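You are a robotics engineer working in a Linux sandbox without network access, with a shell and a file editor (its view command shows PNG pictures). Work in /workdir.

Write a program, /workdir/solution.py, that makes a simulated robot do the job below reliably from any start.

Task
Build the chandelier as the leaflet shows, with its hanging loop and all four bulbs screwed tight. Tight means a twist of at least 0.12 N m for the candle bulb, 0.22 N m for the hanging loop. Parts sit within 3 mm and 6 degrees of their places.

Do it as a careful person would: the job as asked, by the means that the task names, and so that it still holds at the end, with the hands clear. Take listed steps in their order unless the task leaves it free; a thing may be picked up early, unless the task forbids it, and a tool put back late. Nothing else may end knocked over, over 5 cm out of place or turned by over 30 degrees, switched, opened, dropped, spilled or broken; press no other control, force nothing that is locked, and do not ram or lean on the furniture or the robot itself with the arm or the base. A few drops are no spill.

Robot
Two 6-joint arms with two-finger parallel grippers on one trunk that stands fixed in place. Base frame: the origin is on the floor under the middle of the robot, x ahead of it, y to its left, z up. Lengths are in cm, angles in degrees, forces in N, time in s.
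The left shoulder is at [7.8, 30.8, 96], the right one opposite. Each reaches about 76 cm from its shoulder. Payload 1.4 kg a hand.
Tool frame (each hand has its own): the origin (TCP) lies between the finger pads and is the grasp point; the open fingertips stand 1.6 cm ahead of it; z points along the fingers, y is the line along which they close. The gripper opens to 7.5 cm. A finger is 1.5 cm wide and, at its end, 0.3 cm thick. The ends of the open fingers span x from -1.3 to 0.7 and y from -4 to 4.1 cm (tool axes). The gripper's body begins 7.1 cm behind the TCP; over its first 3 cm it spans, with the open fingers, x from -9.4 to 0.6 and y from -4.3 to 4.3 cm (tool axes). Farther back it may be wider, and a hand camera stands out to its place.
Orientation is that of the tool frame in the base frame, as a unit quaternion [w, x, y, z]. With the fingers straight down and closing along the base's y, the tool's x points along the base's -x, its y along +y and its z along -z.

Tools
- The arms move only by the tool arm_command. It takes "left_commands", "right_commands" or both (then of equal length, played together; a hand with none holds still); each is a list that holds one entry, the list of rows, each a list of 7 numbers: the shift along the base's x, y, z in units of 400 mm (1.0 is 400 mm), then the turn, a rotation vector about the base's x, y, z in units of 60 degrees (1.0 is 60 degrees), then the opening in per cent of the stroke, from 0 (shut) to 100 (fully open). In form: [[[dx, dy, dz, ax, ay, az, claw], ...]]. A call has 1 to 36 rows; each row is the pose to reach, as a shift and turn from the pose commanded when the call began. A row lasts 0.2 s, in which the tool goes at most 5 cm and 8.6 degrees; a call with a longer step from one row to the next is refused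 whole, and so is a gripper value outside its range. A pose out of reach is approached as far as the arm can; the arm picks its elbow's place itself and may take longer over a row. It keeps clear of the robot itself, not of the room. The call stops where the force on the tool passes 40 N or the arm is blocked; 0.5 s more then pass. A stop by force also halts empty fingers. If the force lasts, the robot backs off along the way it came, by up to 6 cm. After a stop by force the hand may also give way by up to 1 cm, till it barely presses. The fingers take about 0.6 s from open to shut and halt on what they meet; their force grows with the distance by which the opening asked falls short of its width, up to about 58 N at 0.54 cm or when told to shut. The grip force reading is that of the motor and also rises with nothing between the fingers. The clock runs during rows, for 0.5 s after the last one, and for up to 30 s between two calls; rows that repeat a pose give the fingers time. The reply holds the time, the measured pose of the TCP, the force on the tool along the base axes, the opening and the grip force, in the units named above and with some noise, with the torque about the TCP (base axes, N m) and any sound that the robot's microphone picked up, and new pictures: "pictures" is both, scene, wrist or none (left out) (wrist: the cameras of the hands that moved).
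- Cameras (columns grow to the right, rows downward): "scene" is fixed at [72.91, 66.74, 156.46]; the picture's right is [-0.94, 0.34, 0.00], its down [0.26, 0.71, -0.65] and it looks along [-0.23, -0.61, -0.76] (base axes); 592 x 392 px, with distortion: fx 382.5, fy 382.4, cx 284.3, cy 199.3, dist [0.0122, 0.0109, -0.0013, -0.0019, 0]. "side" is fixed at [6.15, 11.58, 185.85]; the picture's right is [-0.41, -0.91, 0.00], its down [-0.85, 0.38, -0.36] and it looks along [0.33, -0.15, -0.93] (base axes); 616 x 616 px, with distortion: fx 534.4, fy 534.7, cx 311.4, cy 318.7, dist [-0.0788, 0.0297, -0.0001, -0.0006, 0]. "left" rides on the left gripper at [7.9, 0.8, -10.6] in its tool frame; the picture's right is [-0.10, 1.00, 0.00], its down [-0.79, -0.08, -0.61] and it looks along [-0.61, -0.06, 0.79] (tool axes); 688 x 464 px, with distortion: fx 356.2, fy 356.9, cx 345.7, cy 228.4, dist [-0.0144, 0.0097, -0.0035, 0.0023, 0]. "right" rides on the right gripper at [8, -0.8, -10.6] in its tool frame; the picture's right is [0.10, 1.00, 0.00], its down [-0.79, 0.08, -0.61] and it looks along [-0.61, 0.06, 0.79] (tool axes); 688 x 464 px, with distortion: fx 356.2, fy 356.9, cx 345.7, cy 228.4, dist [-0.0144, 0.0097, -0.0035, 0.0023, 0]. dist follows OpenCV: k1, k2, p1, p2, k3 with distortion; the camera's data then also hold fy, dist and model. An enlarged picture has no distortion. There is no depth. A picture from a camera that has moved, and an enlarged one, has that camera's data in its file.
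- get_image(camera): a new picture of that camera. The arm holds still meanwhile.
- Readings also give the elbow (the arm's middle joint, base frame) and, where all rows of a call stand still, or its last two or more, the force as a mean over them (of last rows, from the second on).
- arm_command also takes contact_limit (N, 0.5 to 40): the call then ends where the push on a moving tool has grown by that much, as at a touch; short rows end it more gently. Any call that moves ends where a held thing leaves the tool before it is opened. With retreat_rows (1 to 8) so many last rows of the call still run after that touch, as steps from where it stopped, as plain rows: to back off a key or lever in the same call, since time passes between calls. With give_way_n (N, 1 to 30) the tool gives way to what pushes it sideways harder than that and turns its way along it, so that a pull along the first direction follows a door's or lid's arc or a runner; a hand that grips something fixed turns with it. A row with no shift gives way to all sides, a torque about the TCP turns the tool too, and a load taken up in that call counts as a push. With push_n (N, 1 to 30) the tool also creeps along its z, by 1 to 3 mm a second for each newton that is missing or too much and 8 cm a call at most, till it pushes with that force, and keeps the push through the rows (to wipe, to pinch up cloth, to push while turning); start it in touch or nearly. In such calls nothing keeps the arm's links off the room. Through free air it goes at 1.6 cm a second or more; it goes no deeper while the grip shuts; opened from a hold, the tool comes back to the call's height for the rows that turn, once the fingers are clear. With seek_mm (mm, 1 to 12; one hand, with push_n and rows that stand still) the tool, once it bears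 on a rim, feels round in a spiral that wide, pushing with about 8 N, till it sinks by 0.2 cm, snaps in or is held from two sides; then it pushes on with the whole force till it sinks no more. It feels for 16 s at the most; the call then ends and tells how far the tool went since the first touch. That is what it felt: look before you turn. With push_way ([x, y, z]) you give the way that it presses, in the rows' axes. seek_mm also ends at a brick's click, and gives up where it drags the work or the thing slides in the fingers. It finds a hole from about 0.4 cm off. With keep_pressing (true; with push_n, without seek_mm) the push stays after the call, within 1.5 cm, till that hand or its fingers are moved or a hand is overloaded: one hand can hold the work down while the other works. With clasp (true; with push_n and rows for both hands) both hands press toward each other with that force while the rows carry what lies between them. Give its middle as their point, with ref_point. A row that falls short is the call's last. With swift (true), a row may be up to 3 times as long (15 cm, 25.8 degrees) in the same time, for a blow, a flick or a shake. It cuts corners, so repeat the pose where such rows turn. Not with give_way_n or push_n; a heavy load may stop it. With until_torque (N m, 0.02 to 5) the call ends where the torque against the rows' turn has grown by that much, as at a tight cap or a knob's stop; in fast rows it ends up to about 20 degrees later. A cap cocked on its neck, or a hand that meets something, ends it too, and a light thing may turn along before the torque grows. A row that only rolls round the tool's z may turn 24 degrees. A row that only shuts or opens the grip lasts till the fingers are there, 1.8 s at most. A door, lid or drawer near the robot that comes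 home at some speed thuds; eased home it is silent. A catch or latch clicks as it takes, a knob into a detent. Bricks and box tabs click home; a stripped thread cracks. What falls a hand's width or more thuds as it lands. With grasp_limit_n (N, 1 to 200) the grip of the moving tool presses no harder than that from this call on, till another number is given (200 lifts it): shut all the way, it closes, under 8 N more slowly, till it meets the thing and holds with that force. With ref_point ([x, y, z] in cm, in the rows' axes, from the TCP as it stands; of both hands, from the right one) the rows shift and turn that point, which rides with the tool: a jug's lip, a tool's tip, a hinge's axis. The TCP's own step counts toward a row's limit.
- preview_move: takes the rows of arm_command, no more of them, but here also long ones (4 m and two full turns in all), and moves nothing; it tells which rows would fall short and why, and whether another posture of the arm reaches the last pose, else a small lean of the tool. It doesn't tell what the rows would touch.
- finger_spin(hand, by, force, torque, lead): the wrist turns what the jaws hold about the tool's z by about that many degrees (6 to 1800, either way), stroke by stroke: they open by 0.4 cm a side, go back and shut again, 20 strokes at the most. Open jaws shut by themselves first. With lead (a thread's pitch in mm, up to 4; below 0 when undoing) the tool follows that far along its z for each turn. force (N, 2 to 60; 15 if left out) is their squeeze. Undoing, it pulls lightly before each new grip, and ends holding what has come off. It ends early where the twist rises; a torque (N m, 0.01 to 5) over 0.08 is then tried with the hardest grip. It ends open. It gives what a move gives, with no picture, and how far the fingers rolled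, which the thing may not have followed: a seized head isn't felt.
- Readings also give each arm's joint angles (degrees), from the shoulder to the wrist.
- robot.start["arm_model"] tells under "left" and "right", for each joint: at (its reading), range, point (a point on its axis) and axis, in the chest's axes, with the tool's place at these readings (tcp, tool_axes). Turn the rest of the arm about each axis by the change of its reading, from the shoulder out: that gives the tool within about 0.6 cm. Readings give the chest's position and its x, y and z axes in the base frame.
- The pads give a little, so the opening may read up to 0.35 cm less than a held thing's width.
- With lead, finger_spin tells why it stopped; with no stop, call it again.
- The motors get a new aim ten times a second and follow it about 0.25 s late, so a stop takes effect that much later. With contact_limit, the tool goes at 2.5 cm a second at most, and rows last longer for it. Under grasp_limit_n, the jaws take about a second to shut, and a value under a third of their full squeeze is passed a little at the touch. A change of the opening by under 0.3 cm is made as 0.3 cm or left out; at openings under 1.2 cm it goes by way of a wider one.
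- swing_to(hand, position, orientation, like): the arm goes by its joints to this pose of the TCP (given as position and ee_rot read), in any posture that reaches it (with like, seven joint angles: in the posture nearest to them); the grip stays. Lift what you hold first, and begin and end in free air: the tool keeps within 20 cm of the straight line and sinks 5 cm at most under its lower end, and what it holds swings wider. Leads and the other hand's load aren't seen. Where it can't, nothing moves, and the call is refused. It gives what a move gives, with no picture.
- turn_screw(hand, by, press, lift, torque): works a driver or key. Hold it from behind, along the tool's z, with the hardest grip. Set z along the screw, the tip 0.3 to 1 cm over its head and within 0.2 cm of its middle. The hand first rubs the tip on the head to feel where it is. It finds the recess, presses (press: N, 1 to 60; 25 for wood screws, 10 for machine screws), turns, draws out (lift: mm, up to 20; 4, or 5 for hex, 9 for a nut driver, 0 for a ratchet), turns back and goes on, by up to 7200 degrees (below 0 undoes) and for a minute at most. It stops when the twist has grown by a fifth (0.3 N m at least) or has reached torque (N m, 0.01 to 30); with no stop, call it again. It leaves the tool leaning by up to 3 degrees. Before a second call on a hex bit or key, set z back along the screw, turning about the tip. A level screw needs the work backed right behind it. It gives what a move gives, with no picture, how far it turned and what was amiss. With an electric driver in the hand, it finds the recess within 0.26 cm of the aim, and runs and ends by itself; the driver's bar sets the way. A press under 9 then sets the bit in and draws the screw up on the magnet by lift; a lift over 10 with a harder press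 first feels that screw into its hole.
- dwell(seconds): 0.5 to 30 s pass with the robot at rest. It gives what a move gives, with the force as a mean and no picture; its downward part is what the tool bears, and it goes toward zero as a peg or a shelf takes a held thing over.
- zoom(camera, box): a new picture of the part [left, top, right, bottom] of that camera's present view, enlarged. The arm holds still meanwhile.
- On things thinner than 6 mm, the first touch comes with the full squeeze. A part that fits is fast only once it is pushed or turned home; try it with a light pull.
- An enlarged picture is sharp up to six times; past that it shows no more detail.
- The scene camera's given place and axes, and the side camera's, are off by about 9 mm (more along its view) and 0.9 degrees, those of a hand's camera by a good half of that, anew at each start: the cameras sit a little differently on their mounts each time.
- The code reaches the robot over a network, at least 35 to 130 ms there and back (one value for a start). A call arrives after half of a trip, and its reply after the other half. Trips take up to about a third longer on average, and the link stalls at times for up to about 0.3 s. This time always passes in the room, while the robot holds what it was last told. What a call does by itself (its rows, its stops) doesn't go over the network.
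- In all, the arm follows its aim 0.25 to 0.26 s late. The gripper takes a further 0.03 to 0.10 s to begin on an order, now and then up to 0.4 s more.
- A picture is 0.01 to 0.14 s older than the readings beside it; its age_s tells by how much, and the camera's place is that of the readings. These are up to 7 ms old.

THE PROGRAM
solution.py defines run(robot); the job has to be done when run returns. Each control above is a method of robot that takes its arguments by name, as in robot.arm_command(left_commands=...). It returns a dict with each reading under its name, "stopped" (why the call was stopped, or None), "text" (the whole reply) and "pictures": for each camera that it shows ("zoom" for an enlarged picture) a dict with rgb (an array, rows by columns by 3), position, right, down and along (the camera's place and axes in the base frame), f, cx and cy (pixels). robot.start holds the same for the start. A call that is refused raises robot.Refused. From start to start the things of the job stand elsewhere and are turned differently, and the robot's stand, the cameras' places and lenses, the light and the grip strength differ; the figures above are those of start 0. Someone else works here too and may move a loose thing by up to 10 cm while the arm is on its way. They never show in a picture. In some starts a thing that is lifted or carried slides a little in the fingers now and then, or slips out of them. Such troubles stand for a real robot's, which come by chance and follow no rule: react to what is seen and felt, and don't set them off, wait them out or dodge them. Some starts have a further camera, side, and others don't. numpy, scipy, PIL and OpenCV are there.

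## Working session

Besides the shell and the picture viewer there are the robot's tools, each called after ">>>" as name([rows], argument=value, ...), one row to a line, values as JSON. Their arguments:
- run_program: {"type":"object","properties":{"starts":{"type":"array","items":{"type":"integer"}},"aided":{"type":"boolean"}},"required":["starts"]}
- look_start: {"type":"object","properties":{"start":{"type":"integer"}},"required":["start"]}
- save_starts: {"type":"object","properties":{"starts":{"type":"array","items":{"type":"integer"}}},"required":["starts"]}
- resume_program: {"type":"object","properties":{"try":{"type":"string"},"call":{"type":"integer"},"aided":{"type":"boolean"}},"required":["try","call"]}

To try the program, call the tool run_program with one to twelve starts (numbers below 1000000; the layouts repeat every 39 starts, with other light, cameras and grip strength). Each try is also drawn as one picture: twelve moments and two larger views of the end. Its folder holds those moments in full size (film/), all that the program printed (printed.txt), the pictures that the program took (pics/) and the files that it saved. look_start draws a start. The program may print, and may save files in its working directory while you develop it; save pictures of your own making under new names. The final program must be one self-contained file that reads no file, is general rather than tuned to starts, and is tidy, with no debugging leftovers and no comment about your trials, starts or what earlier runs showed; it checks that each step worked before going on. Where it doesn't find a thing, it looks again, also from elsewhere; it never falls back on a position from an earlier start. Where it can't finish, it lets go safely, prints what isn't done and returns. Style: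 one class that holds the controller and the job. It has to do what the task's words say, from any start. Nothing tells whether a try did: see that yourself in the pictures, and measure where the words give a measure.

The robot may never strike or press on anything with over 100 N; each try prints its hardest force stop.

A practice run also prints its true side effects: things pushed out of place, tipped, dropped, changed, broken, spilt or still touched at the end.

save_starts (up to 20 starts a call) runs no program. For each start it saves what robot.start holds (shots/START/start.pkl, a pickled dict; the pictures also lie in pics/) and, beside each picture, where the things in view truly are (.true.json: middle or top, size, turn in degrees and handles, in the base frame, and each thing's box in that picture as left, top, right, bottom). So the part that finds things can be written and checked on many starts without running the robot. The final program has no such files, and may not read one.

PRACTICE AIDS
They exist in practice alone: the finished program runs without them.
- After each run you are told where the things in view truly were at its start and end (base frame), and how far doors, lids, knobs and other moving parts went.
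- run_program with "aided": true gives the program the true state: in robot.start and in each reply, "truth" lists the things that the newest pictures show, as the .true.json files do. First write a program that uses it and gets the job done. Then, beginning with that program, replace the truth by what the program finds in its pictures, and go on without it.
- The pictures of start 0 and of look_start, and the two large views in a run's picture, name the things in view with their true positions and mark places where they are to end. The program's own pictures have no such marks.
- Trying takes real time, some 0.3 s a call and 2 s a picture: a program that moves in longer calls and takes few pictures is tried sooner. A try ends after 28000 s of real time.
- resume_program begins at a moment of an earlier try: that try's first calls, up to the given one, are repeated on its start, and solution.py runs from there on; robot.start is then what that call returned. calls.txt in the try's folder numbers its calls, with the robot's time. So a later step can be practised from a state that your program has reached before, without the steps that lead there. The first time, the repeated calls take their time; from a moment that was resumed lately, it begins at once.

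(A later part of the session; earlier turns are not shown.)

```bash
cd /workdir; cat dev/base.py dev/shapes0.py dev/P.json dev/P2.json dev/t5.py dev/vis.py dev/mont.py
```

```text
import sys,pickle,json,time,traceback
sys.path.insert(0,'/workdir/dev')
for _f in ('a_geom','b_shape','c_see','d_arm'): exec(open(f'/workdir/src/{_f}.py').read())
np.set_printoptions(precision=2,suppress=True,linewidth=170)
CAL,MOUNT=pickle.load(open('/workdir/dev/CAL.pkl','rb'))
LAG=np.array([0.22,0.55,0.5,0.3,0.13,0.3])
def quatR(q): return Rotation.from_quat([q[1],q[2],q[3],q[0]]).as_matrix()
class Exp:
    def __init__(s,robot,start):
        s.r=robot;s.st=dict(robot.start);s.log=[];s.err={h:CAL[start,h] for h in SIDE}
        s.claw={h:s.st[h+'_opening']/7.5*100 for h in SIDE};s.aimed={h:s.read(h) for h in SIDE};s.play={h:0. for h in SIDE};s.n=0
        s.side={h:np.zeros(6) for h in SIDE}
    def call(s,name,tag='',**k):
        r=getattr(s.r,name)(**k);s.n+=1
        s.st.update({a:b for a,b in r.items() if a!='pictures'})
        s.log.append(dict(n=s.n,name=name,tag=tag,args=k,reply=r,state={a:b for a,b in s.st.items() if a not in ('pictures','arm_model','text')},play=dict(s.play)))
        return r
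    def save(s): pickle.dump(s.log,open('log.pkl','wb'))
    def read(s,h): return pose(s.st[h+'_position'],quatR(s.st[h+'_ee_rot']))
    def q(s,h): return joints_for(h,s.read(h))
    def tool(s,h): return true_tool(h,s.q(h),s.err[h],s.play[h])
    def follow(s,h,Q,claw=None,hold=0,lag=1.0,**k):
        Q=np.array(Q);q0=s.q(h);side=s.side[h].copy();C=[];ref=q0.copy()
        for q in Q:
            mv=np.abs(q-ref)>0.04;side=np.where(mv,np.sign(q-ref),side);ref=np.where(mv,q,ref);C.append(q+lag*LAG*side)
        s.side[h]=side;s.play[h]=side[0]
        if claw is not None: s.claw[h]=claw
        T=[];prev=s.aimed[h]
        for t in links(h,np.array(C))[3]:
            g=gap(t,prev);n=int(np.ceil(max(length(g[:3])/4.8,length(g[3:])/8.4,1e-9)));T+=[nudge(prev,g*(i+1)/n) for i in range(n)];prev=t
        T+=[T[-1]]*hold
        while T:
            part,T=T[:36],T[36:]
            rows=[[*(gap(t,s.aimed[h])/([40]*3+[60]*3)).tolist(),float(s.claw[h])] for t in part]
            r=s.call('arm_command',**{h+'_commands':[rows]},**k)
            if r['stopped'] or 'push_n' in k or 'give_way_n' in k: s.aimed[h]=s.read(h);s.side[h]*=0;break
            s.aimed[h]=part[-1]
        return r
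    def glide(s,h,goal,step=2.0,start=None,**k):
        t0=s.tool(h) if start is None else start;g=gap(goal,t0);n=int(max(1,np.ceil(length(g[:3])/step),np.ceil(length(g[3:])/6)))
        T=np.array([nudge(t0,g*(i+1)/n) for i in range(n)]);Q=readings_for(h,T,s.err[h],0)
        d=Q[-1,0]-s.q(h)[0];pl=np.sign(d) if abs(d)>0.3 else s.play[h]
        Q=readings_for(h,T,s.err[h],pl)
        assert joint_room(Q).min()>-1.5,('limit',Q[-1],joint_room(Q))
        return s.follow(h,Q,**k)
    def jmove(s,h,goal,**k):
        q0=s.q(h);q1=readings_for(h,goal,s.err[h],0) if np.ndim(goal)==2 else goal
        assert joint_room(q1)>-1,('limit',q1)
        T=links(h,q0+(q1-q0)*np.linspace(0,1,21)[:,None])[3];g=np.array([gap(b,a) for a,b in zip(T,T[1:])])
        n=int(np.ceil(max(np.linalg.norm(g[:,:3],axis=1).max()*20/3.5,np.linalg.norm(g[:,3:],axis=1).max()*20/7,1)))
        return s.follow(h,q0+(q1-q0)*(np.arange(1,n+1)/n)[:,None],**k)
    def grip(s,h,claw,n=1,**k):
        s.claw[h]=claw;return s.call('arm_command',**{h+'_commands':[[[0,0,0,0,0,0,float(claw)]]*n]},**k)
    def view(s,h,tag='',at=None,half=4):
        if at is None: p=s.call('get_image',tag,camera=h)['pictures'][h]
        else:
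            cam=s.tool(h)@nudge(MOUNT[h],s.err[h][15:]);l=carry(inverse(cam),at);u=np.array([345.7,228.4])+356.2*l[:2]/l[2];a=np.array([688/464,1])*half*356.2/l[2]
            a=np.minimum(a,[344,232]);u=np.clip(u,a,[688,464]-a)
            p=s.call('zoom',tag,camera=h,box=[int(round(x)) for x in np.r_[u-a,u+a]])['pictures']['zoom']
        v=view_of(p);v.tool=true_tool(h,joints_for(h,v.frame@inverse(MOUNT[h])),s.err[h],s.play[h]);v.frame=v.tool@nudge(MOUNT[h],s.err[h][15:]);s.log[-1]['cam']=v.frame;s.log[-1]['tool']=v.tool
        return v
    def fixed(s,c,at,half,tag=''):
        p=s.cams[c];v=view_of(p);u,z=project(v,np.array(at,float));a=v.size/v.size[1]*half*v.f/z;u=np.clip(u,a,v.size-a)
        return s.call('zoom',tag,camera=c,box=[int(round(x)) for x in np.r_[u-a,u+a]])['pictures']['zoom']
    def say(s,h,msg,goal=None):
        st=s.st;print(s.n,msg,'t',st['t'],'p',s.tool(h)[:3,3] if goal is None else gap(s.tool(h),goal),'F',st[h+'_force'],'op',st[h+'_opening'],st[h+'_grasp_force'],st['stopped'] or '',*[l for l in st['text'].split('\n') if l and not l.strip().startswith(('left_','right_','chest','t:','left joints','right joints'))])
def runner(go,start):
    def run(robot):
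        E=Exp(robot,start);E.cams=pickle.load(open(f'/workdir/shots/{start}/start.pkl','rb'))['pictures']
        try: go(E)
        finally: E.save()
    return run
exec(open('/workdir/dev/shapes0.py').read())
P=dict(P0);P.update(json.load(open('/workdir/dev/P2.json')));P.update({k:v for k,v in json.load(open('/workdir/dev/P.json')).items() if k.startswith('cup')});P['cupZ']=0.75
S=shapes(P)
def hand_blocker(tool,op):
    w=op/2-0.15
    f=[hull([(x,s*(w+y),z) for x,y,z in[(-0.8,0,1.7),(0.9,0,1.7),(0.9,0.7,1.7),(-0.8,0.7,1.7),(0.9,0,-7),(0.9,3.3,-7),(-9.5,0,-5.3),(-9.5,3,-5.3),(0.9,1.2,-1.3)]]) for s in(1,-1)]
    return Record(shape=union(*f,hull(list(itertools.product((-9.6,0.8),(-7,7),(-6.3,-12))))),frame=tool)
def fit(views,shape,frame,spread,coarse=0,turns=[(0,0,0)],mid=(0,0,0),reaches=(0.25,0.2,0.15,0.1,0.1,0.06,0.06,0.04,0.04)):
    f0=frame.copy();W=np.diag(np.array(spread,float)**-2) if np.ndim(spread)==1 else spread
    if coarse:
        v=views[0];best=None
        for tv in turns:
            fr=frame@pose(mid)@pose(axes=frame[:3,:3].T@turn(tv)@frame[:3,:3])@pose(-np.array(mid,float))
            d=outline(v,shape,fr);px=v.f/d.depth.mean();sh,sc=slide(v,d,coarse*px,max(1,int(px/8)))
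            J=leverage(v,carry(fr,d.points),d.across,fr[:3,3])[:,:3];fr=nudge(fr,np.r_[np.linalg.solve(J.T@J/px**2*20+W[:3,:3],J.T@(d.across@sh)/px**2*20),0,0,0])
            if best is None or sc>best[0]: best=(sc,fr)
        frame=f0=best[1]
    for rc in reaches:
        H=W.copy();g=-W@gap(frame,f0);ws=[]
        for v in views:
            d=outline(v,shape,frame)
            if len(d.pixels)<8: continue
            px=v.f/d.depth.mean();reach=max(1.5,rc*px);off,w=snap(v,d,reach);w=w/(1+(off/(reach*0.4))**2)**2;ws.append(w)
            J=leverage(v,carry(frame,d.points),d.across,frame[:3,3]);w=w/(reach*0.8)**2;H+=J.T@(J*w[:,None]);g+=J.T@(w*off)
        frame=nudge(frame,np.linalg.solve(H,g))
    return frame,round(float(np.concatenate(ws).mean()),2),sum(map(len,ws))
def draw(view,items,col=(0,255,0)):
    im=view.rgb[:,:,::-1].copy()
    for sh,fr in items:
        for p in outline(view,sh,fr).pixels: cv2.circle(im,tuple(np.round(p*16).astype(int)),14,col,-1,cv2.LINE_AA,4)
    return im
def look(E,h,kind,frame,spread,half,tag,mid=(0,0,0),block=(),coarse=0.6,turns=[(0,0,0)]):
    v=E.view(h,tag,carry(frame,mid),half);v.blockers=[hand_blocker(v.tool,E.st[h+'_opening'])]+[Record(shape=S[k],frame=f) for k,f in block]
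    f,sc,n=fit([v],S[kind],frame,spread,coarse,turns,mid);print('  look',tag,gap(f,frame),sc,n);cv2.imwrite(f'{E.n:03d}_{tag}.png',draw(v,[(S[kind],f)]));return f
def inhand(E,h,kind,held,spread,half,tag,mid=(0,0,0),coarse=0.3,turns=[(0,0,0)]):
    v=E.view(h,tag,carry(E.tool(h)@held,mid),half);v.frame=inverse(v.tool)@v.frame;v.blockers=[hand_blocker(np.eye(4),E.st[h+'_opening'])]
    f,sc,n=fit([v],S[kind],held,spread,coarse,turns,mid);print('  inhand',tag,gap(f,held),sc,n);cv2.imwrite(f'{E.n:03d}_{tag}.png',draw(v,[(S[kind],f)]));return f
def up(T,z): return nudge(T,np.r_[0,0,z,0,0,0])
def back(T,d): return T@pose([0,0,-d])
FLAT=[1,1,0.03,0.05,0.05,5]
def descend(E,h,G,d0=3,d1=0.5):
    "hover d0 -> d1 above G with feedback; returns the aim offset"
    E.glide(h,up(G,d0+1.5));off=np.zeros(6);prev=up(G,d0+1.5)
    for d in (d0,(d0+d1)/2,d1):
        nxt=nudge(up(G,d),off);E.glide(h,nxt,0.5,start=prev);prev=nxt;e=gap(E.tool(h),up(G,d));off-=e*0.7;print('   desc',d,e)
    return off,prev
def lying(p,d):
    d=unit(d);x=unit(np.cross(Z,d));return pose(p,np.c_[x,np.cross(d,x),d])
def bestyaw(E,h,p,tilt,yaws=np.arange(-180,180,5.),rise=4):
    m=np.minimum(joint_room(joints_for(h,poses(p,aim(yaws,tilt)))),joint_room(joints_for(h,poses(np.add(p,[0,0,rise]),aim(yaws,tilt)))));return yaws[m.argmax()],m.max()
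def settle(E,h,G,n=3,tol=0.05):
    for i in range(n):
        e=gap(E.tool(h),G)
        if length(e[:2])<tol and abs(e[2])<0.15: break
        q=joints_for(h,E.aimed[h])+(readings_for(h,G,E.err[h],E.play[h])-E.q(h));E.follow(h,[q],lag=0)
    print('   settle',i,gap(E.tool(h),G))
def tau6(E,h):
    R=E.read(h)[:3,:3];F=np.array(E.st[h+'_force']);M=np.array(E.st[h+'_torque']);return round(float((M+np.cross(R@HAND/100,F))@-R[:,2]),3)
P0=dict(hubR=5.1,hubH=3.6,stemR=0.48,stemH=18.4,slotC=2.9,slotL=1.1,slotW=0.65,
 cupR=2.65,cupR0=2.55,cupH=1.7,cupRi=2.3,cupF=1.0,cupB=0.98,
 slR=1.27,slRi=1.0,slH=5.2,
 covR=4.45,covE=0.35,covS=1.2,covB=1.7,covH=3.0,covI=0.55,
 colR0=1.2,colR1=1.9,colZ1=3.0,colR2=1.2,colH=7.8,colI=0.55,colRa=1.6,colRb=1.65,
 clR=1.85,clR0=1.85,clE=1.0,clH=1.6,clI=0.58,clT=0.9,
 aX=9.55,aTubeR=0.85,aTop=12.2,aBore=0.6,aFlR=1.35,aFl0=5.1,aFl1=5.5,aFoot=0.85,aBarW=0.55,aBar0=3.6,aBar1=4.9,aEnd=-1.0,aCap=10.6,aTenW=0.55,aTenL=1.0)
def shapes(P):
    p=Record(**P);S={}
    slots=[]
    for k in range(4):
        c=[(p.slotC+a*p.slotL,b*p.slotW,p.hubH) for a,b in((-1,-1),(1,-1),(1,1),(-1,1))]
        slots.append(marks(*[line(c[i],c[(i+1)%4],Z,8 if i%2==0 else 5) for i in range(4)],frame=pose(axes=turn(Z*90*k))))
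    S['chandelier hub']=union(lathe([(0,0),(p.hubR,0),(p.hubR,p.hubH),(0,p.hubH)],[1,2]),lathe([(0,p.hubH),(p.stemR,p.hubH),(p.stemR,p.stemH),(0,p.stemH)],[2]),*slots)
    S['candle cup']=lathe([(p.cupB,0),(p.cupR0,0),(p.cupR,p.cupH),(p.cupRi,p.cupH),(p.cupRi,p.cupF),(p.cupB,p.cupF)],[0,1,2,3,4,5])
    S['candle sleeve']=lathe([(p.slRi,0),(p.slR,0),(p.slR,p.slH),(p.slRi,p.slH)],[1,2,3])
    S['hub cover']=lathe([(p.covI,0),(p.covR,0),(p.covR,p.covE),(p.covB,p.covS),(p.covB,p.covH),(p.covI,p.covH)],[1,2,3,4,5])
    S['oak column']=lathe([(p.colI,0),(p.colR0,0),(p.colRa,p.colZ1/2),(p.colR1,p.colZ1),(p.colRb,(p.colZ1+p.colH)/2),(p.colR2,p.colH),(p.colI,p.colH)],[1,5,6])
    S['brass collar']=lathe([(p.clI,0),(p.clR0,0),(p.clR,p.clE),(p.clT,p.clH),(p.clI,p.clH)],[1,2,4])
    f=pose([p.aX,0,0])
    S['chandelier arm']=union(lathe([(0,0),(p.aFoot,0),(p.aFoot,p.aFl0),(p.aFlR,p.aFl0),(p.aFlR,p.aFl1),(p.aTubeR,p.aFl1),(p.aTubeR,p.aTop),(p.aBore,p.aTop),(p.aBore,p.aTop-1.3),(0,p.aTop-1.3)],[1,3,4,5,6,7],f),
        marks(ring(p.aTubeR,p.aCap),frame=f),box((p.aEnd,-p.aBarW,p.aBar0),(p.aX,p.aBarW,p.aBar1)))
    return S
P0.update(bP=0.5,bL=1.2,b0=1.1,bz1=3.0,b1=1.55,b2=1.72,b3=1.62,b4=1.3,b5=0.8,b6=0.15,bH=9.3,
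 lR=1.35,lH=2.1,lI=0.55,lC=3.6,lM=1.55,lT=0.42,kS=5.5,kH=1.8,kC=3.2,kR=0.62,cupZ=0.8,colZa=1.2,colZb=5.5,aTen0=1.0,
 rX0=-2.6,rX1=10.9,rY=10.4,rH=0.6)
_old=shapes
def shapes(P):
    p=Record(**P);S=_old(P)
    S['bulb']=union(lathe([(0,0),(p.bP,0),(p.bP,p.bL),(p.b0,p.bL),(p.b1,p.bz1),(p.b2,4),(p.b3,5.2),(p.b4,6.5),(p.b5,8),(p.b6,p.bH),(0,p.bH)],[1,2,3,9]))
    a=np.radians(np.arange(0,360,30)+15)
    S['loop']=union(lathe([(p.lI,0),(p.lR,0),(p.lR,p.lH),(0,p.lH),(0,1.3),(p.lI,1.3)],[0,1,2]),lathe(np.c_[p.lM+p.lT*np.cos(a),p.lT*np.sin(a)],[],pose([0,0,p.lC],turn(X*90))))
    S['block']=union(box((-p.kS,-p.kS,0),(p.kS,p.kS,p.kH)),*[marks(ring(p.kR,p.kH)*[1,1,1,1,1,1,0,0,0]+[0,0,0,0,0,0,0,0,1],frame=pose([i*p.kC,j*p.kC,0])) for i in(-1,1) for j in(-1,1)])
    S['candle cup']=lathe([(p.cupB,0),(p.cupR0,0),(p.cupR,p.cupZ),(p.cupR,p.cupH),(p.cupRi,p.cupH),(p.cupRi,p.cupF),(p.cupB,p.cupF)],[0,1,3,4,5,6])
    S['chandelier arm']=union(S['chandelier arm'],box((-p.aTenL,-p.aTenW,p.aTen0),(p.aTenL,p.aTenW,p.aBar0)))
    S['plate']=box((p.rX0,-p.rY,0),(p.rX1,p.rY,p.rH))
    return S
{"hubR": 5.169471333475406, "hubH": 3.5634959861517834, "stemR": 0.4930373274919274, "stemH": 18.399995398745475, "slotC": 2.99917926556841, "slotL": 1.028727377678329, "slotW": 0.6289806128537377, "cupR": 2.644779414202376, "cupR0": 2.3205963126071953, "cupH": 1.7056941720827958, "cupRi": 2.33794260105593, "cupF": 1.208395708755899, "cupB": 0.972288794212852, "slR": 1.2479081454494823, "slRi": 0.9667935802566558, "slH": 5.179592412777335, "covR": 4.391044194569942, "covE": 0.38564374086579467, "covS": 1.2979999399341522, "covB": 1.5980903713265053, "covH": 2.9968069517320415, "covI": 0.5693406802620765, "colR0": 1.2161264282039557, "colR1": 2.0173146467439533, "colZ1": 2.9156709439416573, "colR2": 1.1982965259038585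, "colH": 7.796225624699185, "colI": 0.5702576850073025, "colRa": 1.7360980637728791, "colRb": 1.6124989107505745, "clR": 1.7980573069556725, "clR0": 1.800854880372277, "clE": 1.0874405774763318, "clH": 1.5968829714241288, "clI": 0.5720706831157167, "clT": 0.9, "aX": 9.617094906374547, "aTubeR": 0.8740587064919776, "aTop": 12.1999958465435, "aBore": 0.6243344039565281, "aFlR": 1.3481062999226419, "aFl0": 5.1766474888234315, "aFl1": 5.574964994231723, "aFoot": 0.8903923452675768, "aBarW": 0.5792677152825562, "aBar0": 3.6859421324950654, "aBar1": 4.7666996226740075, "aEnd": -0.9682916762590417, "aCap": 10.596508058880573, "aTenW": 0.55, "aTenL": 1.0}{"hubR": 5.169471333475406, "hubH": 3.5634959861517834, "stemR": 0.4930373274919274, "stemH": 18.399995398745475, "slotC": 2.99917926556841, "slotL": 1.028727377678329, "slotW": 0.6289806128537377, "cupR": 2.488081288738718, "cupR0": 1.8208308076611242, "cupH": 1.7056945836939448, "cupRi": 2.4459403006163987, "cupF": 1.3040378323273847, "cupB": 0.9593420036615516, "slR": 1.2479081454494823, "slRi": 0.9667935802566558, "slH": 5.179592412777335, "covR": 4.391044194569942, "covE": 0.38564374086579467, "covS": 1.2979999399341522, "covB": 1.5980903713265053, "covH": 2.9968069517320415, "covI": 0.5693406802620765, "colR0": 1.2161264282039557, "colR1": 2.0173146467439533, "colZ1": 2.9156709439416573, "colR2": 1.1982965259038585, "colH": 7.796225624699185, "colI": 0.5702576850073025, "colRa": 1.7360980637728791, "colRb": 1.6124989107505745, "clR": 1.7980573069556725, "clR0": 1.800854880372277, "clE": 1.0874405774763318, "clH": 1.5968829714241288, "clI": 0.5720706831157167, "clT": 0.9, "aX": 9.595439390008101, "aTubeR": 0.8768506816802578, "aTop": 12.199973685131067, "aBore": 0.6183466590923755, "aFlR": 1.3474153726524676, "aFl0": 5.16663290208856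, "aFl1": 5.571363082745728, "aFoot": 0.8792581968863553, "aBarW": 0.573814599308045, "aBar0": 3.652751660027017, "aBar1": 4.749837954291454, "aEnd": -0.90451008535686, "aCap": 10.591567440899706, "aTenW": 0.6020483658325894, "aTenL": 1.09066427698155, "bP": 0.5, "bL": 1.3867979995471444, "b0": 0.9005492491925983, "bz1": 2.7807661043321015, "b1": 1.4545174734006525, "b2": 1.6723077817550633, "b3": 1.6236307419518485, "b4": 1.3084490265469173, "b5": 0.7654868276348387, "b6": 0.004244309184941711, "bH": 9.095485611169742, "lR": 1.3852911682098625, "lH": 1.5734881764692799, "lI": 0.5441390154661511, "lC": 3.6, "lM": 1.55, "lT": 0.42, "kS": 5.510944623463928, "kH": 1.8, "kC": 3.2109778077210263, "kR": 0.677280995971925, "cupZ": 0.5053168050249439, "colZa": 1.2, "colZb": 5.5, "aTen0": 1.4525059671744607, "rX0": -2.3790598993280736, "rX1": 10.767691679317348, "rY": 10.245804249903287, "rH": 0.410168962890723}from base import *
from vis import loadview
from mont import mont
def truth(s):
    T={}
    for c in ('side','scene','left','right'):
        for t in json.load(open(f'/workdir/shots/{s}/pics/000_{c}.true.json'))['things']: T[t['name'],tuple(t['centre'])]=t
    return list(T.values())
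def tframe(t):
    fr=pose([*t['centre'][:2],t['foot_top_z'][0]],turn(Z*t['yaw']))
    return fr@pose([-4.95,0,0]) if t['name']=='chandelier arm' else fr
def fixcam(v,items):
    ds=[outline(v,*it) for it in items];d=Record(**{k:np.concatenate([getattr(x,k) for x in ds]) for k in('pixels','across','depth')})
    s,sc=slide(v,d,20,1);v.frame=v.frame@pose(axes=turn(np.degrees([s[1],-s[0],0])/v.f*0.95))
    for reach in(4,3,3,2,2,1.5,1.5):
        H=np.diag([1,1,1,1,1,1.]);g=np.zeros(6)
        for sh,fr in items:
            d=outline(v,sh,fr)
            if len(d.pixels)<10: continue
            off,w=snap(v,d,reach);w=w/(1+(off/(reach*0.4))**2)**2;J=-leverage(v,carry(fr,d.points),d.across,v.frame[:3,3]);H+=J.T@(J*w[:,None]);g+=J.T@(w*off)
        v.frame=nudge(v.frame,np.linalg.solve(H,g))
    return v
if __name__=='__main__':
  ims=[]
  for s in range(20):
    T=truth(s);arms=np.array([t['centre'] for t in T if t['name']=='chandelier arm']);x0,y0=arms[:,0].min(),arms[0,1]
    vs=[loadview(f'../shots/{ss}/pics/000_{c}.png') for ss in (s,s+39) for c in ('side','scene')]
    gy,gx=np.meshgrid(y0+45-np.arange(0,145,0.3),x0+55-np.arange(0,68,0.3));G=np.stack([gx,gy,gx*0+74],-1)
    out=[]
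    for v in vs:
        v=fixcam(v,[(S[t['name']],tframe(t)) for t in T]);px,_=project(v,G);im=cv2.remap(v.rgb[:,:,::-1].copy(),px[...,0].astype(np.float32),px[...,1].astype(np.float32),cv2.INTER_LINEAR)
        f=im.astype(float);wood=((f[...,2]>f[...,0]*1.25)).mean();out.append((wood*abs(v.frame[2,2])**.5,im))
    im=max(out,key=lambda o:o[0])[1]
    for x in(-5.5,39): cv2.line(im,(0,int((55-x)/.3)),(999,int((55-x)/.3)),(0,255,0),1)
    for y in(35,-10,-52,-90): cv2.line(im,(int((45-y)/.3),0),(int((45-y)/.3),999),(0,255,0),1)
    cv2.putText(im,f'{x0} {y0}',(40,14),0,0.5,(0,0,255),1);ims.append(im)
  mont(ims,'m2.png',4,484)
import pickle,sys,os,glob,json
for _f in ('a_geom','b_shape','c_see','d_arm'): exec(open(f'/workdir/src/{_f}.py').read())
from mont import mont
np.set_printoptions(precision=2,suppress=True,linewidth=170)
def draw(view,items,scale=1,crop=None,col=(0,255,0)):
    im=view.rgb[:,:,::-1].copy()
    if scale!=1: im=cv2.resize(im,None,fx=scale,fy=scale,interpolation=cv2.INTER_CUBIC)
    allp=[]
    for sh,fr in items:
        d=outline(view,sh,fr);allp.append(d.pixels)
        for p in (d.pixels+0.5)*scale-0.5: cv2.circle(im,tuple(np.round(p*16).astype(int)),14,col,-1,cv2.LINE_AA,4)
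    if crop:
        p=np.vstack(allp)*scale;c=(p.min(0)+p.max(0))/2;h=int((p.max(0)-p.min(0)).max()/2*crop)+4
        im=cv2.getRectSubPix(im,(2*h,2*h),(int(c[0])+.5,int(c[1])+.5))
    return im
def loadview(path,corr=None):
    j=json.load(open(path[:-4]+'.json'));j['rgb']=cv2.imread(path)[:,:,::-1].copy();v=view_of(j)
    if corr is not None: v.frame=nudge(v.frame,np.array(corr))
    return v
import sys, cv2, numpy as np
def mont(files, out, cols=3, w=600, labels=None):
    ims=[]
    for i,f in enumerate(files):
        im = cv2.imread(f) if isinstance(f,str) else f
        s=w/im.shape[1]
        im=cv2.resize(im,None,fx=s,fy=s,interpolation=cv2.INTER_AREA if s<1 else cv2.INTER_CUBIC)
        lab = labels[i] if labels else (f[-28:] if isinstance(f,str) else str(i))
        cv2.putText(im,lab,(3,14),cv2.FONT_HERSHEY_SIMPLEX,0.45,(0,255,255),1)
        ims.append(im)
    h=max(i.shape[0] for i in ims)
    rows=(len(ims)+cols-1)//cols
    M=np.zeros((rows*h,cols*w,3),np.uint8)
    for k,im in enumerate(ims):
        M[(k//cols)*h:(k//cols)*h+im.shape[0],(k%cols)*w:(k%cols)*w+im.shape[1]]=im[:,:w]
    cv2.imwrite(out,M)
if __name__=='__main__':
    mont(sys.argv[4:],sys.argv[1],int(sys.argv[2]),int(sys.argv[3]))
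```

```bash
cd /workdir; cat dev/e3.py dev/meas1.py dev/cal3.py dev/cal4.py dev/e9.py dev/e10.py dev/e12.py; ls runs/019_start0 runs/019_start0/pics
```

```text
import sys; sys.path.insert(0,'/workdir/dev')
from lib import *
def run(robot):
    D=Dev(robot)
    try: go(D,robot)
    finally: D.save()
def go(D,robot):
    st=robot.start['pictures'];h='right'
    def goj(h,p,R,zmin=99):
        for part in range(4):
            q0=D.q(h);q1=ik(h,p,R)
            if np.abs(q1-q0).max()>50 :
                pm,Rm,_=fk(h,q0+(q1-q0)*45/np.abs(q1-q0).max());pm[2]=max(pm[2],zmin);D.go(h,pm,Rm,it=1)
        return D.go(h,p,R,it=1,hold=1)
    sc=st['scene']
    for k in range(4): print(D.pic(h)['position'])
    p=np.array([40,-12,106.])
    los=p+[0,0,6]-sc['position'];los/=np.linalg.norm(los)
    for ax,sg in((1,1),(0,-1),(0,1)):
        best=None
        for a in range(0,360,10):
          for s2 in ((1,-1) if ax==1 else (sg,)):
            e=np.eye(3)[ax]*s2;R0=Rot.align_vectors([los],[e])[0].as_matrix();R=rv(los*a)@R0
            m=min(margin(h,p,R),15)-R[2,2]*10
            if best is None or m>best[0]: best=(m,R)
        print(ax,best[0])
        if best[0]<3: continue
        goj(h,p,best[1],104)
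        for cl in(100,0):
            D.rel(h,[0,0,0],claw=cl,hold=4)
            D.zoomat('scene',sc,p+best[1]@[-1,0,-10],17,tag=f'hand{ax}{cl}')
        D.rel(h,[0,0,0],claw=100,hold=3)
    goj(h,[35,-50,102],ori(0));goj(h,[44,-52,86],ori(-30,0),80)
    for cl in(100,70,40,15,0,100):
        D.rel(h,[0,0,0],claw=cl,hold=4);D.pic(h,f'fing{cl}');D.call('zoom',f'fingz{cl}',camera=h,box=[200,130,500,332])
    goj(h,[40,-45,99],ori(0))
    def look(h,name,c,yaws,half,dist=9,tilt=0):
        for yaw in yaws:
            R=ori(yaw,tilt);p=np.array(c)-R@[-0.5,0,2]-R@np.array([-.61,0,.79])*dist
            if margin(h,p,R)<3: print('skip',name,yaw);continue
            up=np.r_[p[:2],max(99,p[2])]
            while margin(h,up,R)<1: up[0]-=1
            goj(h,up,R);goj(h,p,R,80);cam=D.pic(h,name);D.zoomat(h,cam,c,half,tag=name);D.go(h,up,R,it=1)
    look(h,'bulb',[47.5,-20.5,75.5],(0,-70),5.5,12)
    look(h,'bulb',[47.5,-20.5,75.5],(0,),5.5,14,25)
    look(h,'loop',[49.5,-7,75],(-10,-50),4,12)
    look(h,'loop',[49.5,-7,75],(10,),4,14,25)
    look(h,'block',[37,-29,76],(-60,0),8,12)
    goj(h,[25,-45,101],ori(0));h='left'
    look(h,'arm',[33.5,19,79],(0,-50),8,13,20)
    look(h,'arm',[33.5,21,79],(0,),8,13,35)
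    look(h,'cup',[48,45.9,75],(20,),4.5,4,30)
    look(h,'cup',[48,45.9,75],(0,),4.5,4,0)
    D.save()
from vis import *
exec(open('shapes0.py').read())
P=dict(P0)
if os.path.exists('P.json'): P.update(json.load(open('P.json')))
def tframe(t):
    fr=pose([*t['centre'][:2],t['foot_top_z'][0]],turn(Z*t['yaw']))
    if t['name']=='chandelier arm': fr=fr@pose([-4.95,0,0])
    return fr
V=[];cams={};objs={}
for s in (0,6,11):
    L=pickle.load(open(f'../runs/005_start{s}/log.pkl','rb'));T=pickle.load(open(f'../runs/005_start{s}/start.pkl','rb'))['truth']
    for e in L:
        if e['name']!='zoom': continue
        t=[t for t in T if t['name']==e['tag']][0];v=view_of(e['reply']['pictures']['zoom'])
        v.key=(s,e['args']['camera']);v.obj=(s,e['tag']);v.name=e['tag'];cams[v.key]=v.frame;objs[v.obj]=tframe(t);V.append(v)
    del L
pickle.dump((V,cams,objs),open('meas1.pkl','wb'))
S=shapes(P);objs0=dict(objs);cams0=dict(cams)
for k in cams:
    sh=[]
    for v in V:
        if v.key!=k: continue
        d=outline(v,S[v.name],objs[v.obj])
        if len(d.pixels)<10: continue
        s,sc=slide(v,d,2.8*v.f/d.depth.mean(),max(2,int(0.15*v.f/d.depth.mean())))
        sh.append(s/v.f);v.sh=s/v.f;print(k,v.name,np.degrees(s/v.f),round(sc,2))
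    m=np.median(sh,0);cams[k]=cams[k]@pose(axes=turn(np.degrees([m[1],-m[0],0])))
keys=list(P);ck=list(cams);ok=list(objs)
for it,reach in enumerate([.6,.5,.4,.3,.3,.25,.2,.2,.15,.15,.12,.1,.1,.08,.08]):
    S=shapes(P);n=len(keys)+6*len(ck)+6*len(ok);H=np.zeros((n,n));g=np.zeros(n)
    Sd=[shapes({**P,k:P[k]+1e-4}) for k in keys];rms=[]
    for v in V:
        v.frame=cams[v.key];fr=objs[v.obj];d=outline(v,S[v.name],fr)
        if len(d.pixels)<10: continue
        px=v.f/d.depth.mean();off,w=snap(v,d,reach*px);w=w/(1+(off/(reach*px*0.4))**2)**2/(0.03*px)**2
        J=np.zeros((len(off),n));W=carry(fr,d.points)
        i=len(keys)+6*ck.index(v.key);J[:,i:i+6]=-leverage(v,W,d.across,v.frame[:3,3])
        i=len(keys)+6*len(ck)+6*ok.index(v.obj);J[:,i:i+6]=leverage(v,W,d.across,fr[:3,3])
        if it>2:
          eye=carry(inverse(fr),v.frame[:3,3])
          for j,k in enumerate(keys):
            if np.array_equal(Sd[j][v.name].edges,S[v.name].edges) and all(np.array_equal(a.flanks,b.flanks) for a,b in zip(Sd[j][v.name].lathes,S[v.name].lathes)): continue
            pts=contour(Sd[j][v.name],eye)[0]
            if len(pts)!=len(d.valid): continue
            J[:,j]=((project(v,carry(fr,pts[d.valid]))[0]-d.pixels)*d.across).sum(1)/1e-4
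        H+=J.T@(J*w[:,None]);g+=J.T@(w*off);rms.append(np.median(np.abs(off))/px)
    for j,k in enumerate(keys): H[j,j]+=1/0.05**2+(1e9 if k in('stemH','aTop') else 0)
    for j,k in enumerate(ck):
        i=len(keys)+6*j;w=1/np.array([1,1,1,1,1,1.])**2;H[i:i+6,i:i+6]+=np.diag(w);g[i:i+6]+=w*gap(cams0[k],cams[k])
    for j,k in enumerate(ok):
        i=len(keys)+6*len(ck)+6*j;w=1/np.array([.03,.03,.003,.01,.01,.3])**2;H[i:i+6,i:i+6]+=np.diag(w);g[i:i+6]+=w*gap(objs0[k],objs[k])
    x=np.linalg.solve(H,g)
    for j,k in enumerate(keys): P[k]+=x[j]
    for j,k in enumerate(ck): cams[k]=nudge(cams[k],x[len(keys)+6*j:][:6])
    for j,k in enumerate(ok): objs[k]=nudge(objs[k],x[len(keys)+6*len(ck)+6*j:][:6])
    print(it,np.mean(rms).round(4),end='; ')
print({k:round(float(v),3) for k,v in P.items()})
for k in ck: print(k,gap(cams[k],cams0[k]))
json.dump(P,open('P.json','w'))
S=shapes(P);ims=[]
for v in V:
    v.frame=cams[v.key]
    if v.key in[(6,'scene'),(0,'side'),(11,'scene')]: ims.append(draw(v,[(S[v.name],objs[v.obj])],crop=1.15))
mont(ims[:14],'m1.png',5,390)
from vis import *
from lib import fk,SIDE
O=pickle.load(open('cal1b.pkl','rb'))
def jac(o,T):
    h=o['h'];s=SIDE[h];q=o['q'];p,R,(S,E,W,Pp)=fk(h,q);c=T[:3,3]
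    az=np.arctan2(Pp[1]-30*s,Pp[0]-6);e=np.array([np.cos(az),np.sin(az),0]);n=np.cross(Z,e);B=np.array([6,30*s,92.])
    yawax=s*np.cross(n,unit(W-Pp));ax=[-s*Z,n,n,n,yawax,-s*R[:,2]];pt=[B,S,E,W,Pp,Pp]
    tw=lambda a,p_:np.r_[np.radians(np.cross(a,c-p_)),a]
    Jq=np.array([tw(a,b) for a,b in zip(ax,pt)]).T
    com=Pp+R[:,2]*3
    tq=lambda k,masses:sum(m*np.cross(x-pt[k],-Z*9.8)@ax[k] for m,x in masses)/100
    hand=[(0.9,com),(0.4,W)];fore=[(0.9,(E+W)/2)];up=[(1.4,(S+E)/2)]
    tau=np.array([0,tq(1,hand+fore+up),tq(2,hand+fore),tq(3,hand),tq(4,hand[:1]),0])
    tr=lambda a:np.r_[a,0,0,0]
    Rt=o['tool'][:3,:3]
    return dict(dq=Jq,baset=np.array([tr(a) for a in np.eye(3)]).T,baser=np.array([tw(a,B) for a in(X,Y)]).T,
      mt=np.array([tr(a) for a in Rt.T]).T,mr=np.array([tw(a,c) for a in Rt.T]).T,bl=Jq*o['sg'],sag=(Jq*tau)[:,1:5],
      link=np.array([tr(unit(E-S)),tr(unit(W-E)),tr(unit(Pp-W)),tr(n)]).T,gain=Jq*(q-[0,0,90,60,90,0])/90,twist=np.array([tw(e,S),tw(unit(E-S),E),tw(unit(W-E),W)]).T)
sig=dict(dq=1.5,baset=0.4,baser=1,mt=0.4,mr=0.4,bl=0.15,sag=0.15,link=0.15,gain=0.3,twist=0.3)
def fit(oo,use):
    sg=np.concatenate([np.full(jac(oo[0],oo[0]['cam0'])[k].shape[1],sig[k]) for k in use]);x=np.zeros(len(sg));w=[np.ones(6)]*len(oo)
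    def model(o,x):
        T=o['cam0']
        for k in range(3):
            J=jac(o,T);J=np.hstack([J[k] for k in use]);T=nudge(T,J@x/3) if k<9 else T
        return T,J
    for it in range(4):
        H=np.diag(1/sg**2);g=-x/sg**2;E=[]
        for o in oo:
            T,J=model(o,x);r=gap(o['cam'],T);sd=np.array([.04,.04,.04,.07,.07,.07]);ww=1/sd**2/(1+((r/sd)**2).mean()/3*(it>1));H+=J.T@(J*ww[:,None]);g+=J.T@(ww*r);E.append(r)
        x+=np.linalg.solve(H,g)
    i=0;d={}
    for k in use: n=jac(oo[0],oo[0]['cam0'])[k].shape[1];d[k]=x[i:i+n];i+=n
    return np.array(E),d
base=['dq','baset','baser','mt','mr','bl']
for use in(base,base+['sag'],base+['sag','link'],base+['sag','gain'],base+['sag','twist']):
  print(use);tot=[]
  for s in (0,6,11):
    for h in SIDE:
        oo=[o for o in O if o['s']==s and o['h']==h and o['score']>0.36 and o['n']>4]
        E,d=fit(oo,use);tot.append(E)
        if use==base+['sag']: print(s,h[0],*[f'{k}{v}' for k,v in d.items()])
  print(np.round(np.median(np.abs(np.vstack(tot)),0)*1.48,3).tolist())
from vis import *
O=pickle.load(open('cal1b.pkl','rb'))
MOUNT={h:np.mean([inverse(o['tool'])@o['cam0'] for o in O if o['h']==h],0) for h in SIDE}
for h in SIDE:
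    u,_,v=np.linalg.svd(MOUNT[h][:3,:3]);MOUNT[h][:3,:3]=u@v;print(h,MOUNT[h][:3,3].round(3).tolist(),turn_of(MOUNT[h]).round(2).tolist())
CAL={}
for src in('cam','tool'):
 tot=[]
 for s in (0,6,11):
  for h in SIDE:
    oo=[o for o in O if o['s']==s and o['h']==h and o['score']>0.36 and o['n']>4]
    tl=np.array([o['cam0']@inverse(MOUNT[h]) for o in oo])
    if src=='tool': tl[:,:3,3]=[o['tool'][:3,3] for o in oo]
    Q=joints_for(h,tl);pl=np.array([o['sg'][0] for o in oo]);x=ERROR_MEAN.copy()
    def res(x): return np.array([gap(t,o['cam']) for t,o in zip(true_tool(h,Q,x,pl)@nudge(MOUNT[h],x[15:]),oo)])
    for it in range(4):
        r=res(x);J=np.array([(res(x+1e-3*e)-r).ravel()/1e-3 for e in np.eye(21)]).T
        sd=np.array([.04,.04,.04,.07,.07,.07]);w=(1/sd**2/(1+((r/sd)**2).mean(1,keepdims=True)/3*(it>1))).ravel()
        x-=np.linalg.solve(J.T@(J*w[:,None])+np.diag(ERROR_SPREAD**-2),J.T@(w*r.ravel())+(x-ERROR_MEAN)/ERROR_SPREAD**2)
    CAL[s,h]=x;tot.append(res(x))
    if src=='tool':print(s,h,x)
 print(src,np.round(np.median(np.abs(np.vstack(tot)),0)*1.48,3).tolist())
pickle.dump((CAL,MOUNT),open('CAL.pkl','wb'))
T=true_tool('left',Q[:3],x,1);print(readings_for('left',T,x,1)-Q[:3])
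import sys; sys.path.insert(0,'/workdir/dev')
from base import *
def go(E):
    h='left';K='bulb';E.claw[h]=0
    E.follow(h,[joints_for(h,up(E.aimed[h],d)) for d in (.4,.8,1.2)],lag=0);E.say(h,'eased');E.aimed[h]=E.read(h)
    at=[49.3,25.5,89]
    E.grip(h,70);E.say(h,'open');E.fixed('scene',at,7)
    E.glide(h,back(E.tool(h),6));E.fixed('scene',at,7)
    q=E.q(h);q[1]-=15;q[2]-=10;E.jmove(h,q);E.jmove(h,pose([42,25.5,103],aim(0,20)))
    E.jmove(h,pose([47.5,25.5,97],aim(0,8)))
    B=look(E,h,K,pose([49.3,25.5,86.3]),[.2,.2,.3,4,4,.1],6,'stand',(0,0,4),coarse=1)
    A=look(E,h,'chandelier arm',pose([49.1,15.95,74.6],turn(Z*89)),[1,1,0.05,0.05,0.05,3],6,'arm',(9.6,0,8),[(K,B)])
    top=carry(A,[9.6,0,12.2]);print('top',top,B[:3,3],B[:3,2])
    G=pose([*top[:2],B[2,3]+4.6],aim(0));E.glide(h,up(G,2.5));E.glide(h,G,1);settle(E,h,G)
    E.grip(h,0,grasp_limit_n=15);E.say(h,'shut',G);E.fixed('scene',at,7)
    for k in range(3):
        E.call('finger_spin',hand=h,by=360,force=15,torque=0.2,lead=2);E.say(h,'spun',G);E.fixed('scene',at,7)
run=runner(go,0)
import sys; sys.path.insert(0,'/workdir/dev')
from base import *
def go(E):
    h='left';K='bulb';c=np.array([49.22,25.7,90.6]);E.claw[h]=100
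    T=lambda y:pose(c,aim(y));B=pose([49.22,25.7,86.13]);A=pose([49.1,15.95,74.6],turn(Z*89))
    E.aimed[h]=links(h,E.q(h)+LAG*[0,1,1,-1,0,0])[3]
    def spin(a,b,**k): 
        n=int(np.ceil(abs(a-b)/7.5));return E.follow(h,readings_for(h,poses(c,aim(np.linspace(a,b,n+1)[1:])),E.err[h]),**k)
    E.grip(h,65);yaw=0
    for k in range(9):
        spin(yaw,80);settle(E,h,T(80),2)
        v=E.view(h,'b',[*c[:2],87],6);v.blockers=[hand_blocker(v.tool,4.9),Record(shape=S[K],frame=B)]
        A,s1,_=fit([v],S['chandelier arm'],A,[1,1,0.01,.5,.5,2],0.4);v.blockers.pop();top=carry(A,[9.6,0,12.2])
        B,s2,_=fit([v],S[K],pose(top+A[:3,2]*(B[2,3]-86.8),A[:3,:3]),[.003,.003,.5,.01,.01,.01],0.3);print('depth',top[2]-B[2,3],top,s1,s2);cv2.imwrite(f'{E.n:03d}.png',draw(v,[(S[K],B),(S['chandelier arm'],A)]))
        c[:2]=B[:2,3]
        E.grip(h,0,grasp_limit_n=8);out=[];prev=80
        for y in np.arange(35,-101,-45):
            spin(prev,y);prev=y;out.append((E.st[h+'_torque'][2],*gap(E.tool(h),T(y))[[0,1,2,5]].round(2).tolist()))
        print(k,*out,E.st[h+'_grasp_force'],E.st['stopped'],[l for l in E.st['text'].split('\n') if 'sound' in l or 'heard' in l]);yaw=prev
        E.grip(h,65)
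        if out[-1][0]>0.2: break
    E.fixed('scene',[49.3,25.5,89],7)
run=runner(go,0)
import sys; sys.path.insert(0,'/workdir/dev')
from base import *
def go(E):
    h='left';K='chandelier hub';H=pose([36.3,-8.4,74],turn(Z*24))
    g=lambda H:pose(carry(H,[0,0,15]),aim(-70,38))
    E.jmove(h,pose([35,10,102],aim(-50,30)),claw=50);E.jmove(h,back(g(H),7))
    H=look(E,h,K,H,FLAT,9,'hub',(0,0,8));G=g(H)
    E.glide(h,G,1);settle(E,h,G);E.grip(h,0);E.say(h,'shut',G);held=inverse(E.tool(h))@H
    for d in(1,2,3,4,6):
        E.glide(h,up(G,d),1,start=up(G,d-1));E.say(h,f'lift {d}',up(G,d))
    for d in (-2,2,-2,2):
        E.follow(h,[joints_for(h,up(E.aimed[h],d*k/4)) for k in(1,2,3,4)],lag=0,hold=2);print(E.st[h+'_mean force'],gap(E.aimed[h],E.read(h)))
    held=inhand(E,h,K,held,[.5,.1,.5,2,3,3],9,'held',(0,0,8),1)
    H2=pose([55.5,2.5,74],turn(Z*70));G=H2@inverse(held)
    E.glide(h,up(G,7),2);settle(E,h,up(G,6));E.glide(h,up(G,0.5),0.7);E.say(h,'low',G);settle(E,h,up(G,0.3));E.glide(h,up(G,-0.5),0.3);E.say(h,'down',G)
    E.follow(h,[joints_for(h,up(E.aimed[h],-0.5))],lag=0);E.say(h,'down',G);print(gap(E.aimed[h],E.read(h)))
    E.grip(h,50);E.say(h,'open',G);E.glide(h,back(G,8))
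run=runner(go,0)
runs/019_start0:
003_hub.png
018_held.png
calls.txt
film
film.png
log.pkl
pics
printed.txt
solution.py

runs/019_start0/pics:
000_left.json
000_left.png
000_right.json
000_right.png
000_scene.json
000_scene.png
000_side.json
000_side.png
003_zoom.json
003_zoom.png
021_zoom.json
021_zoom.png
```

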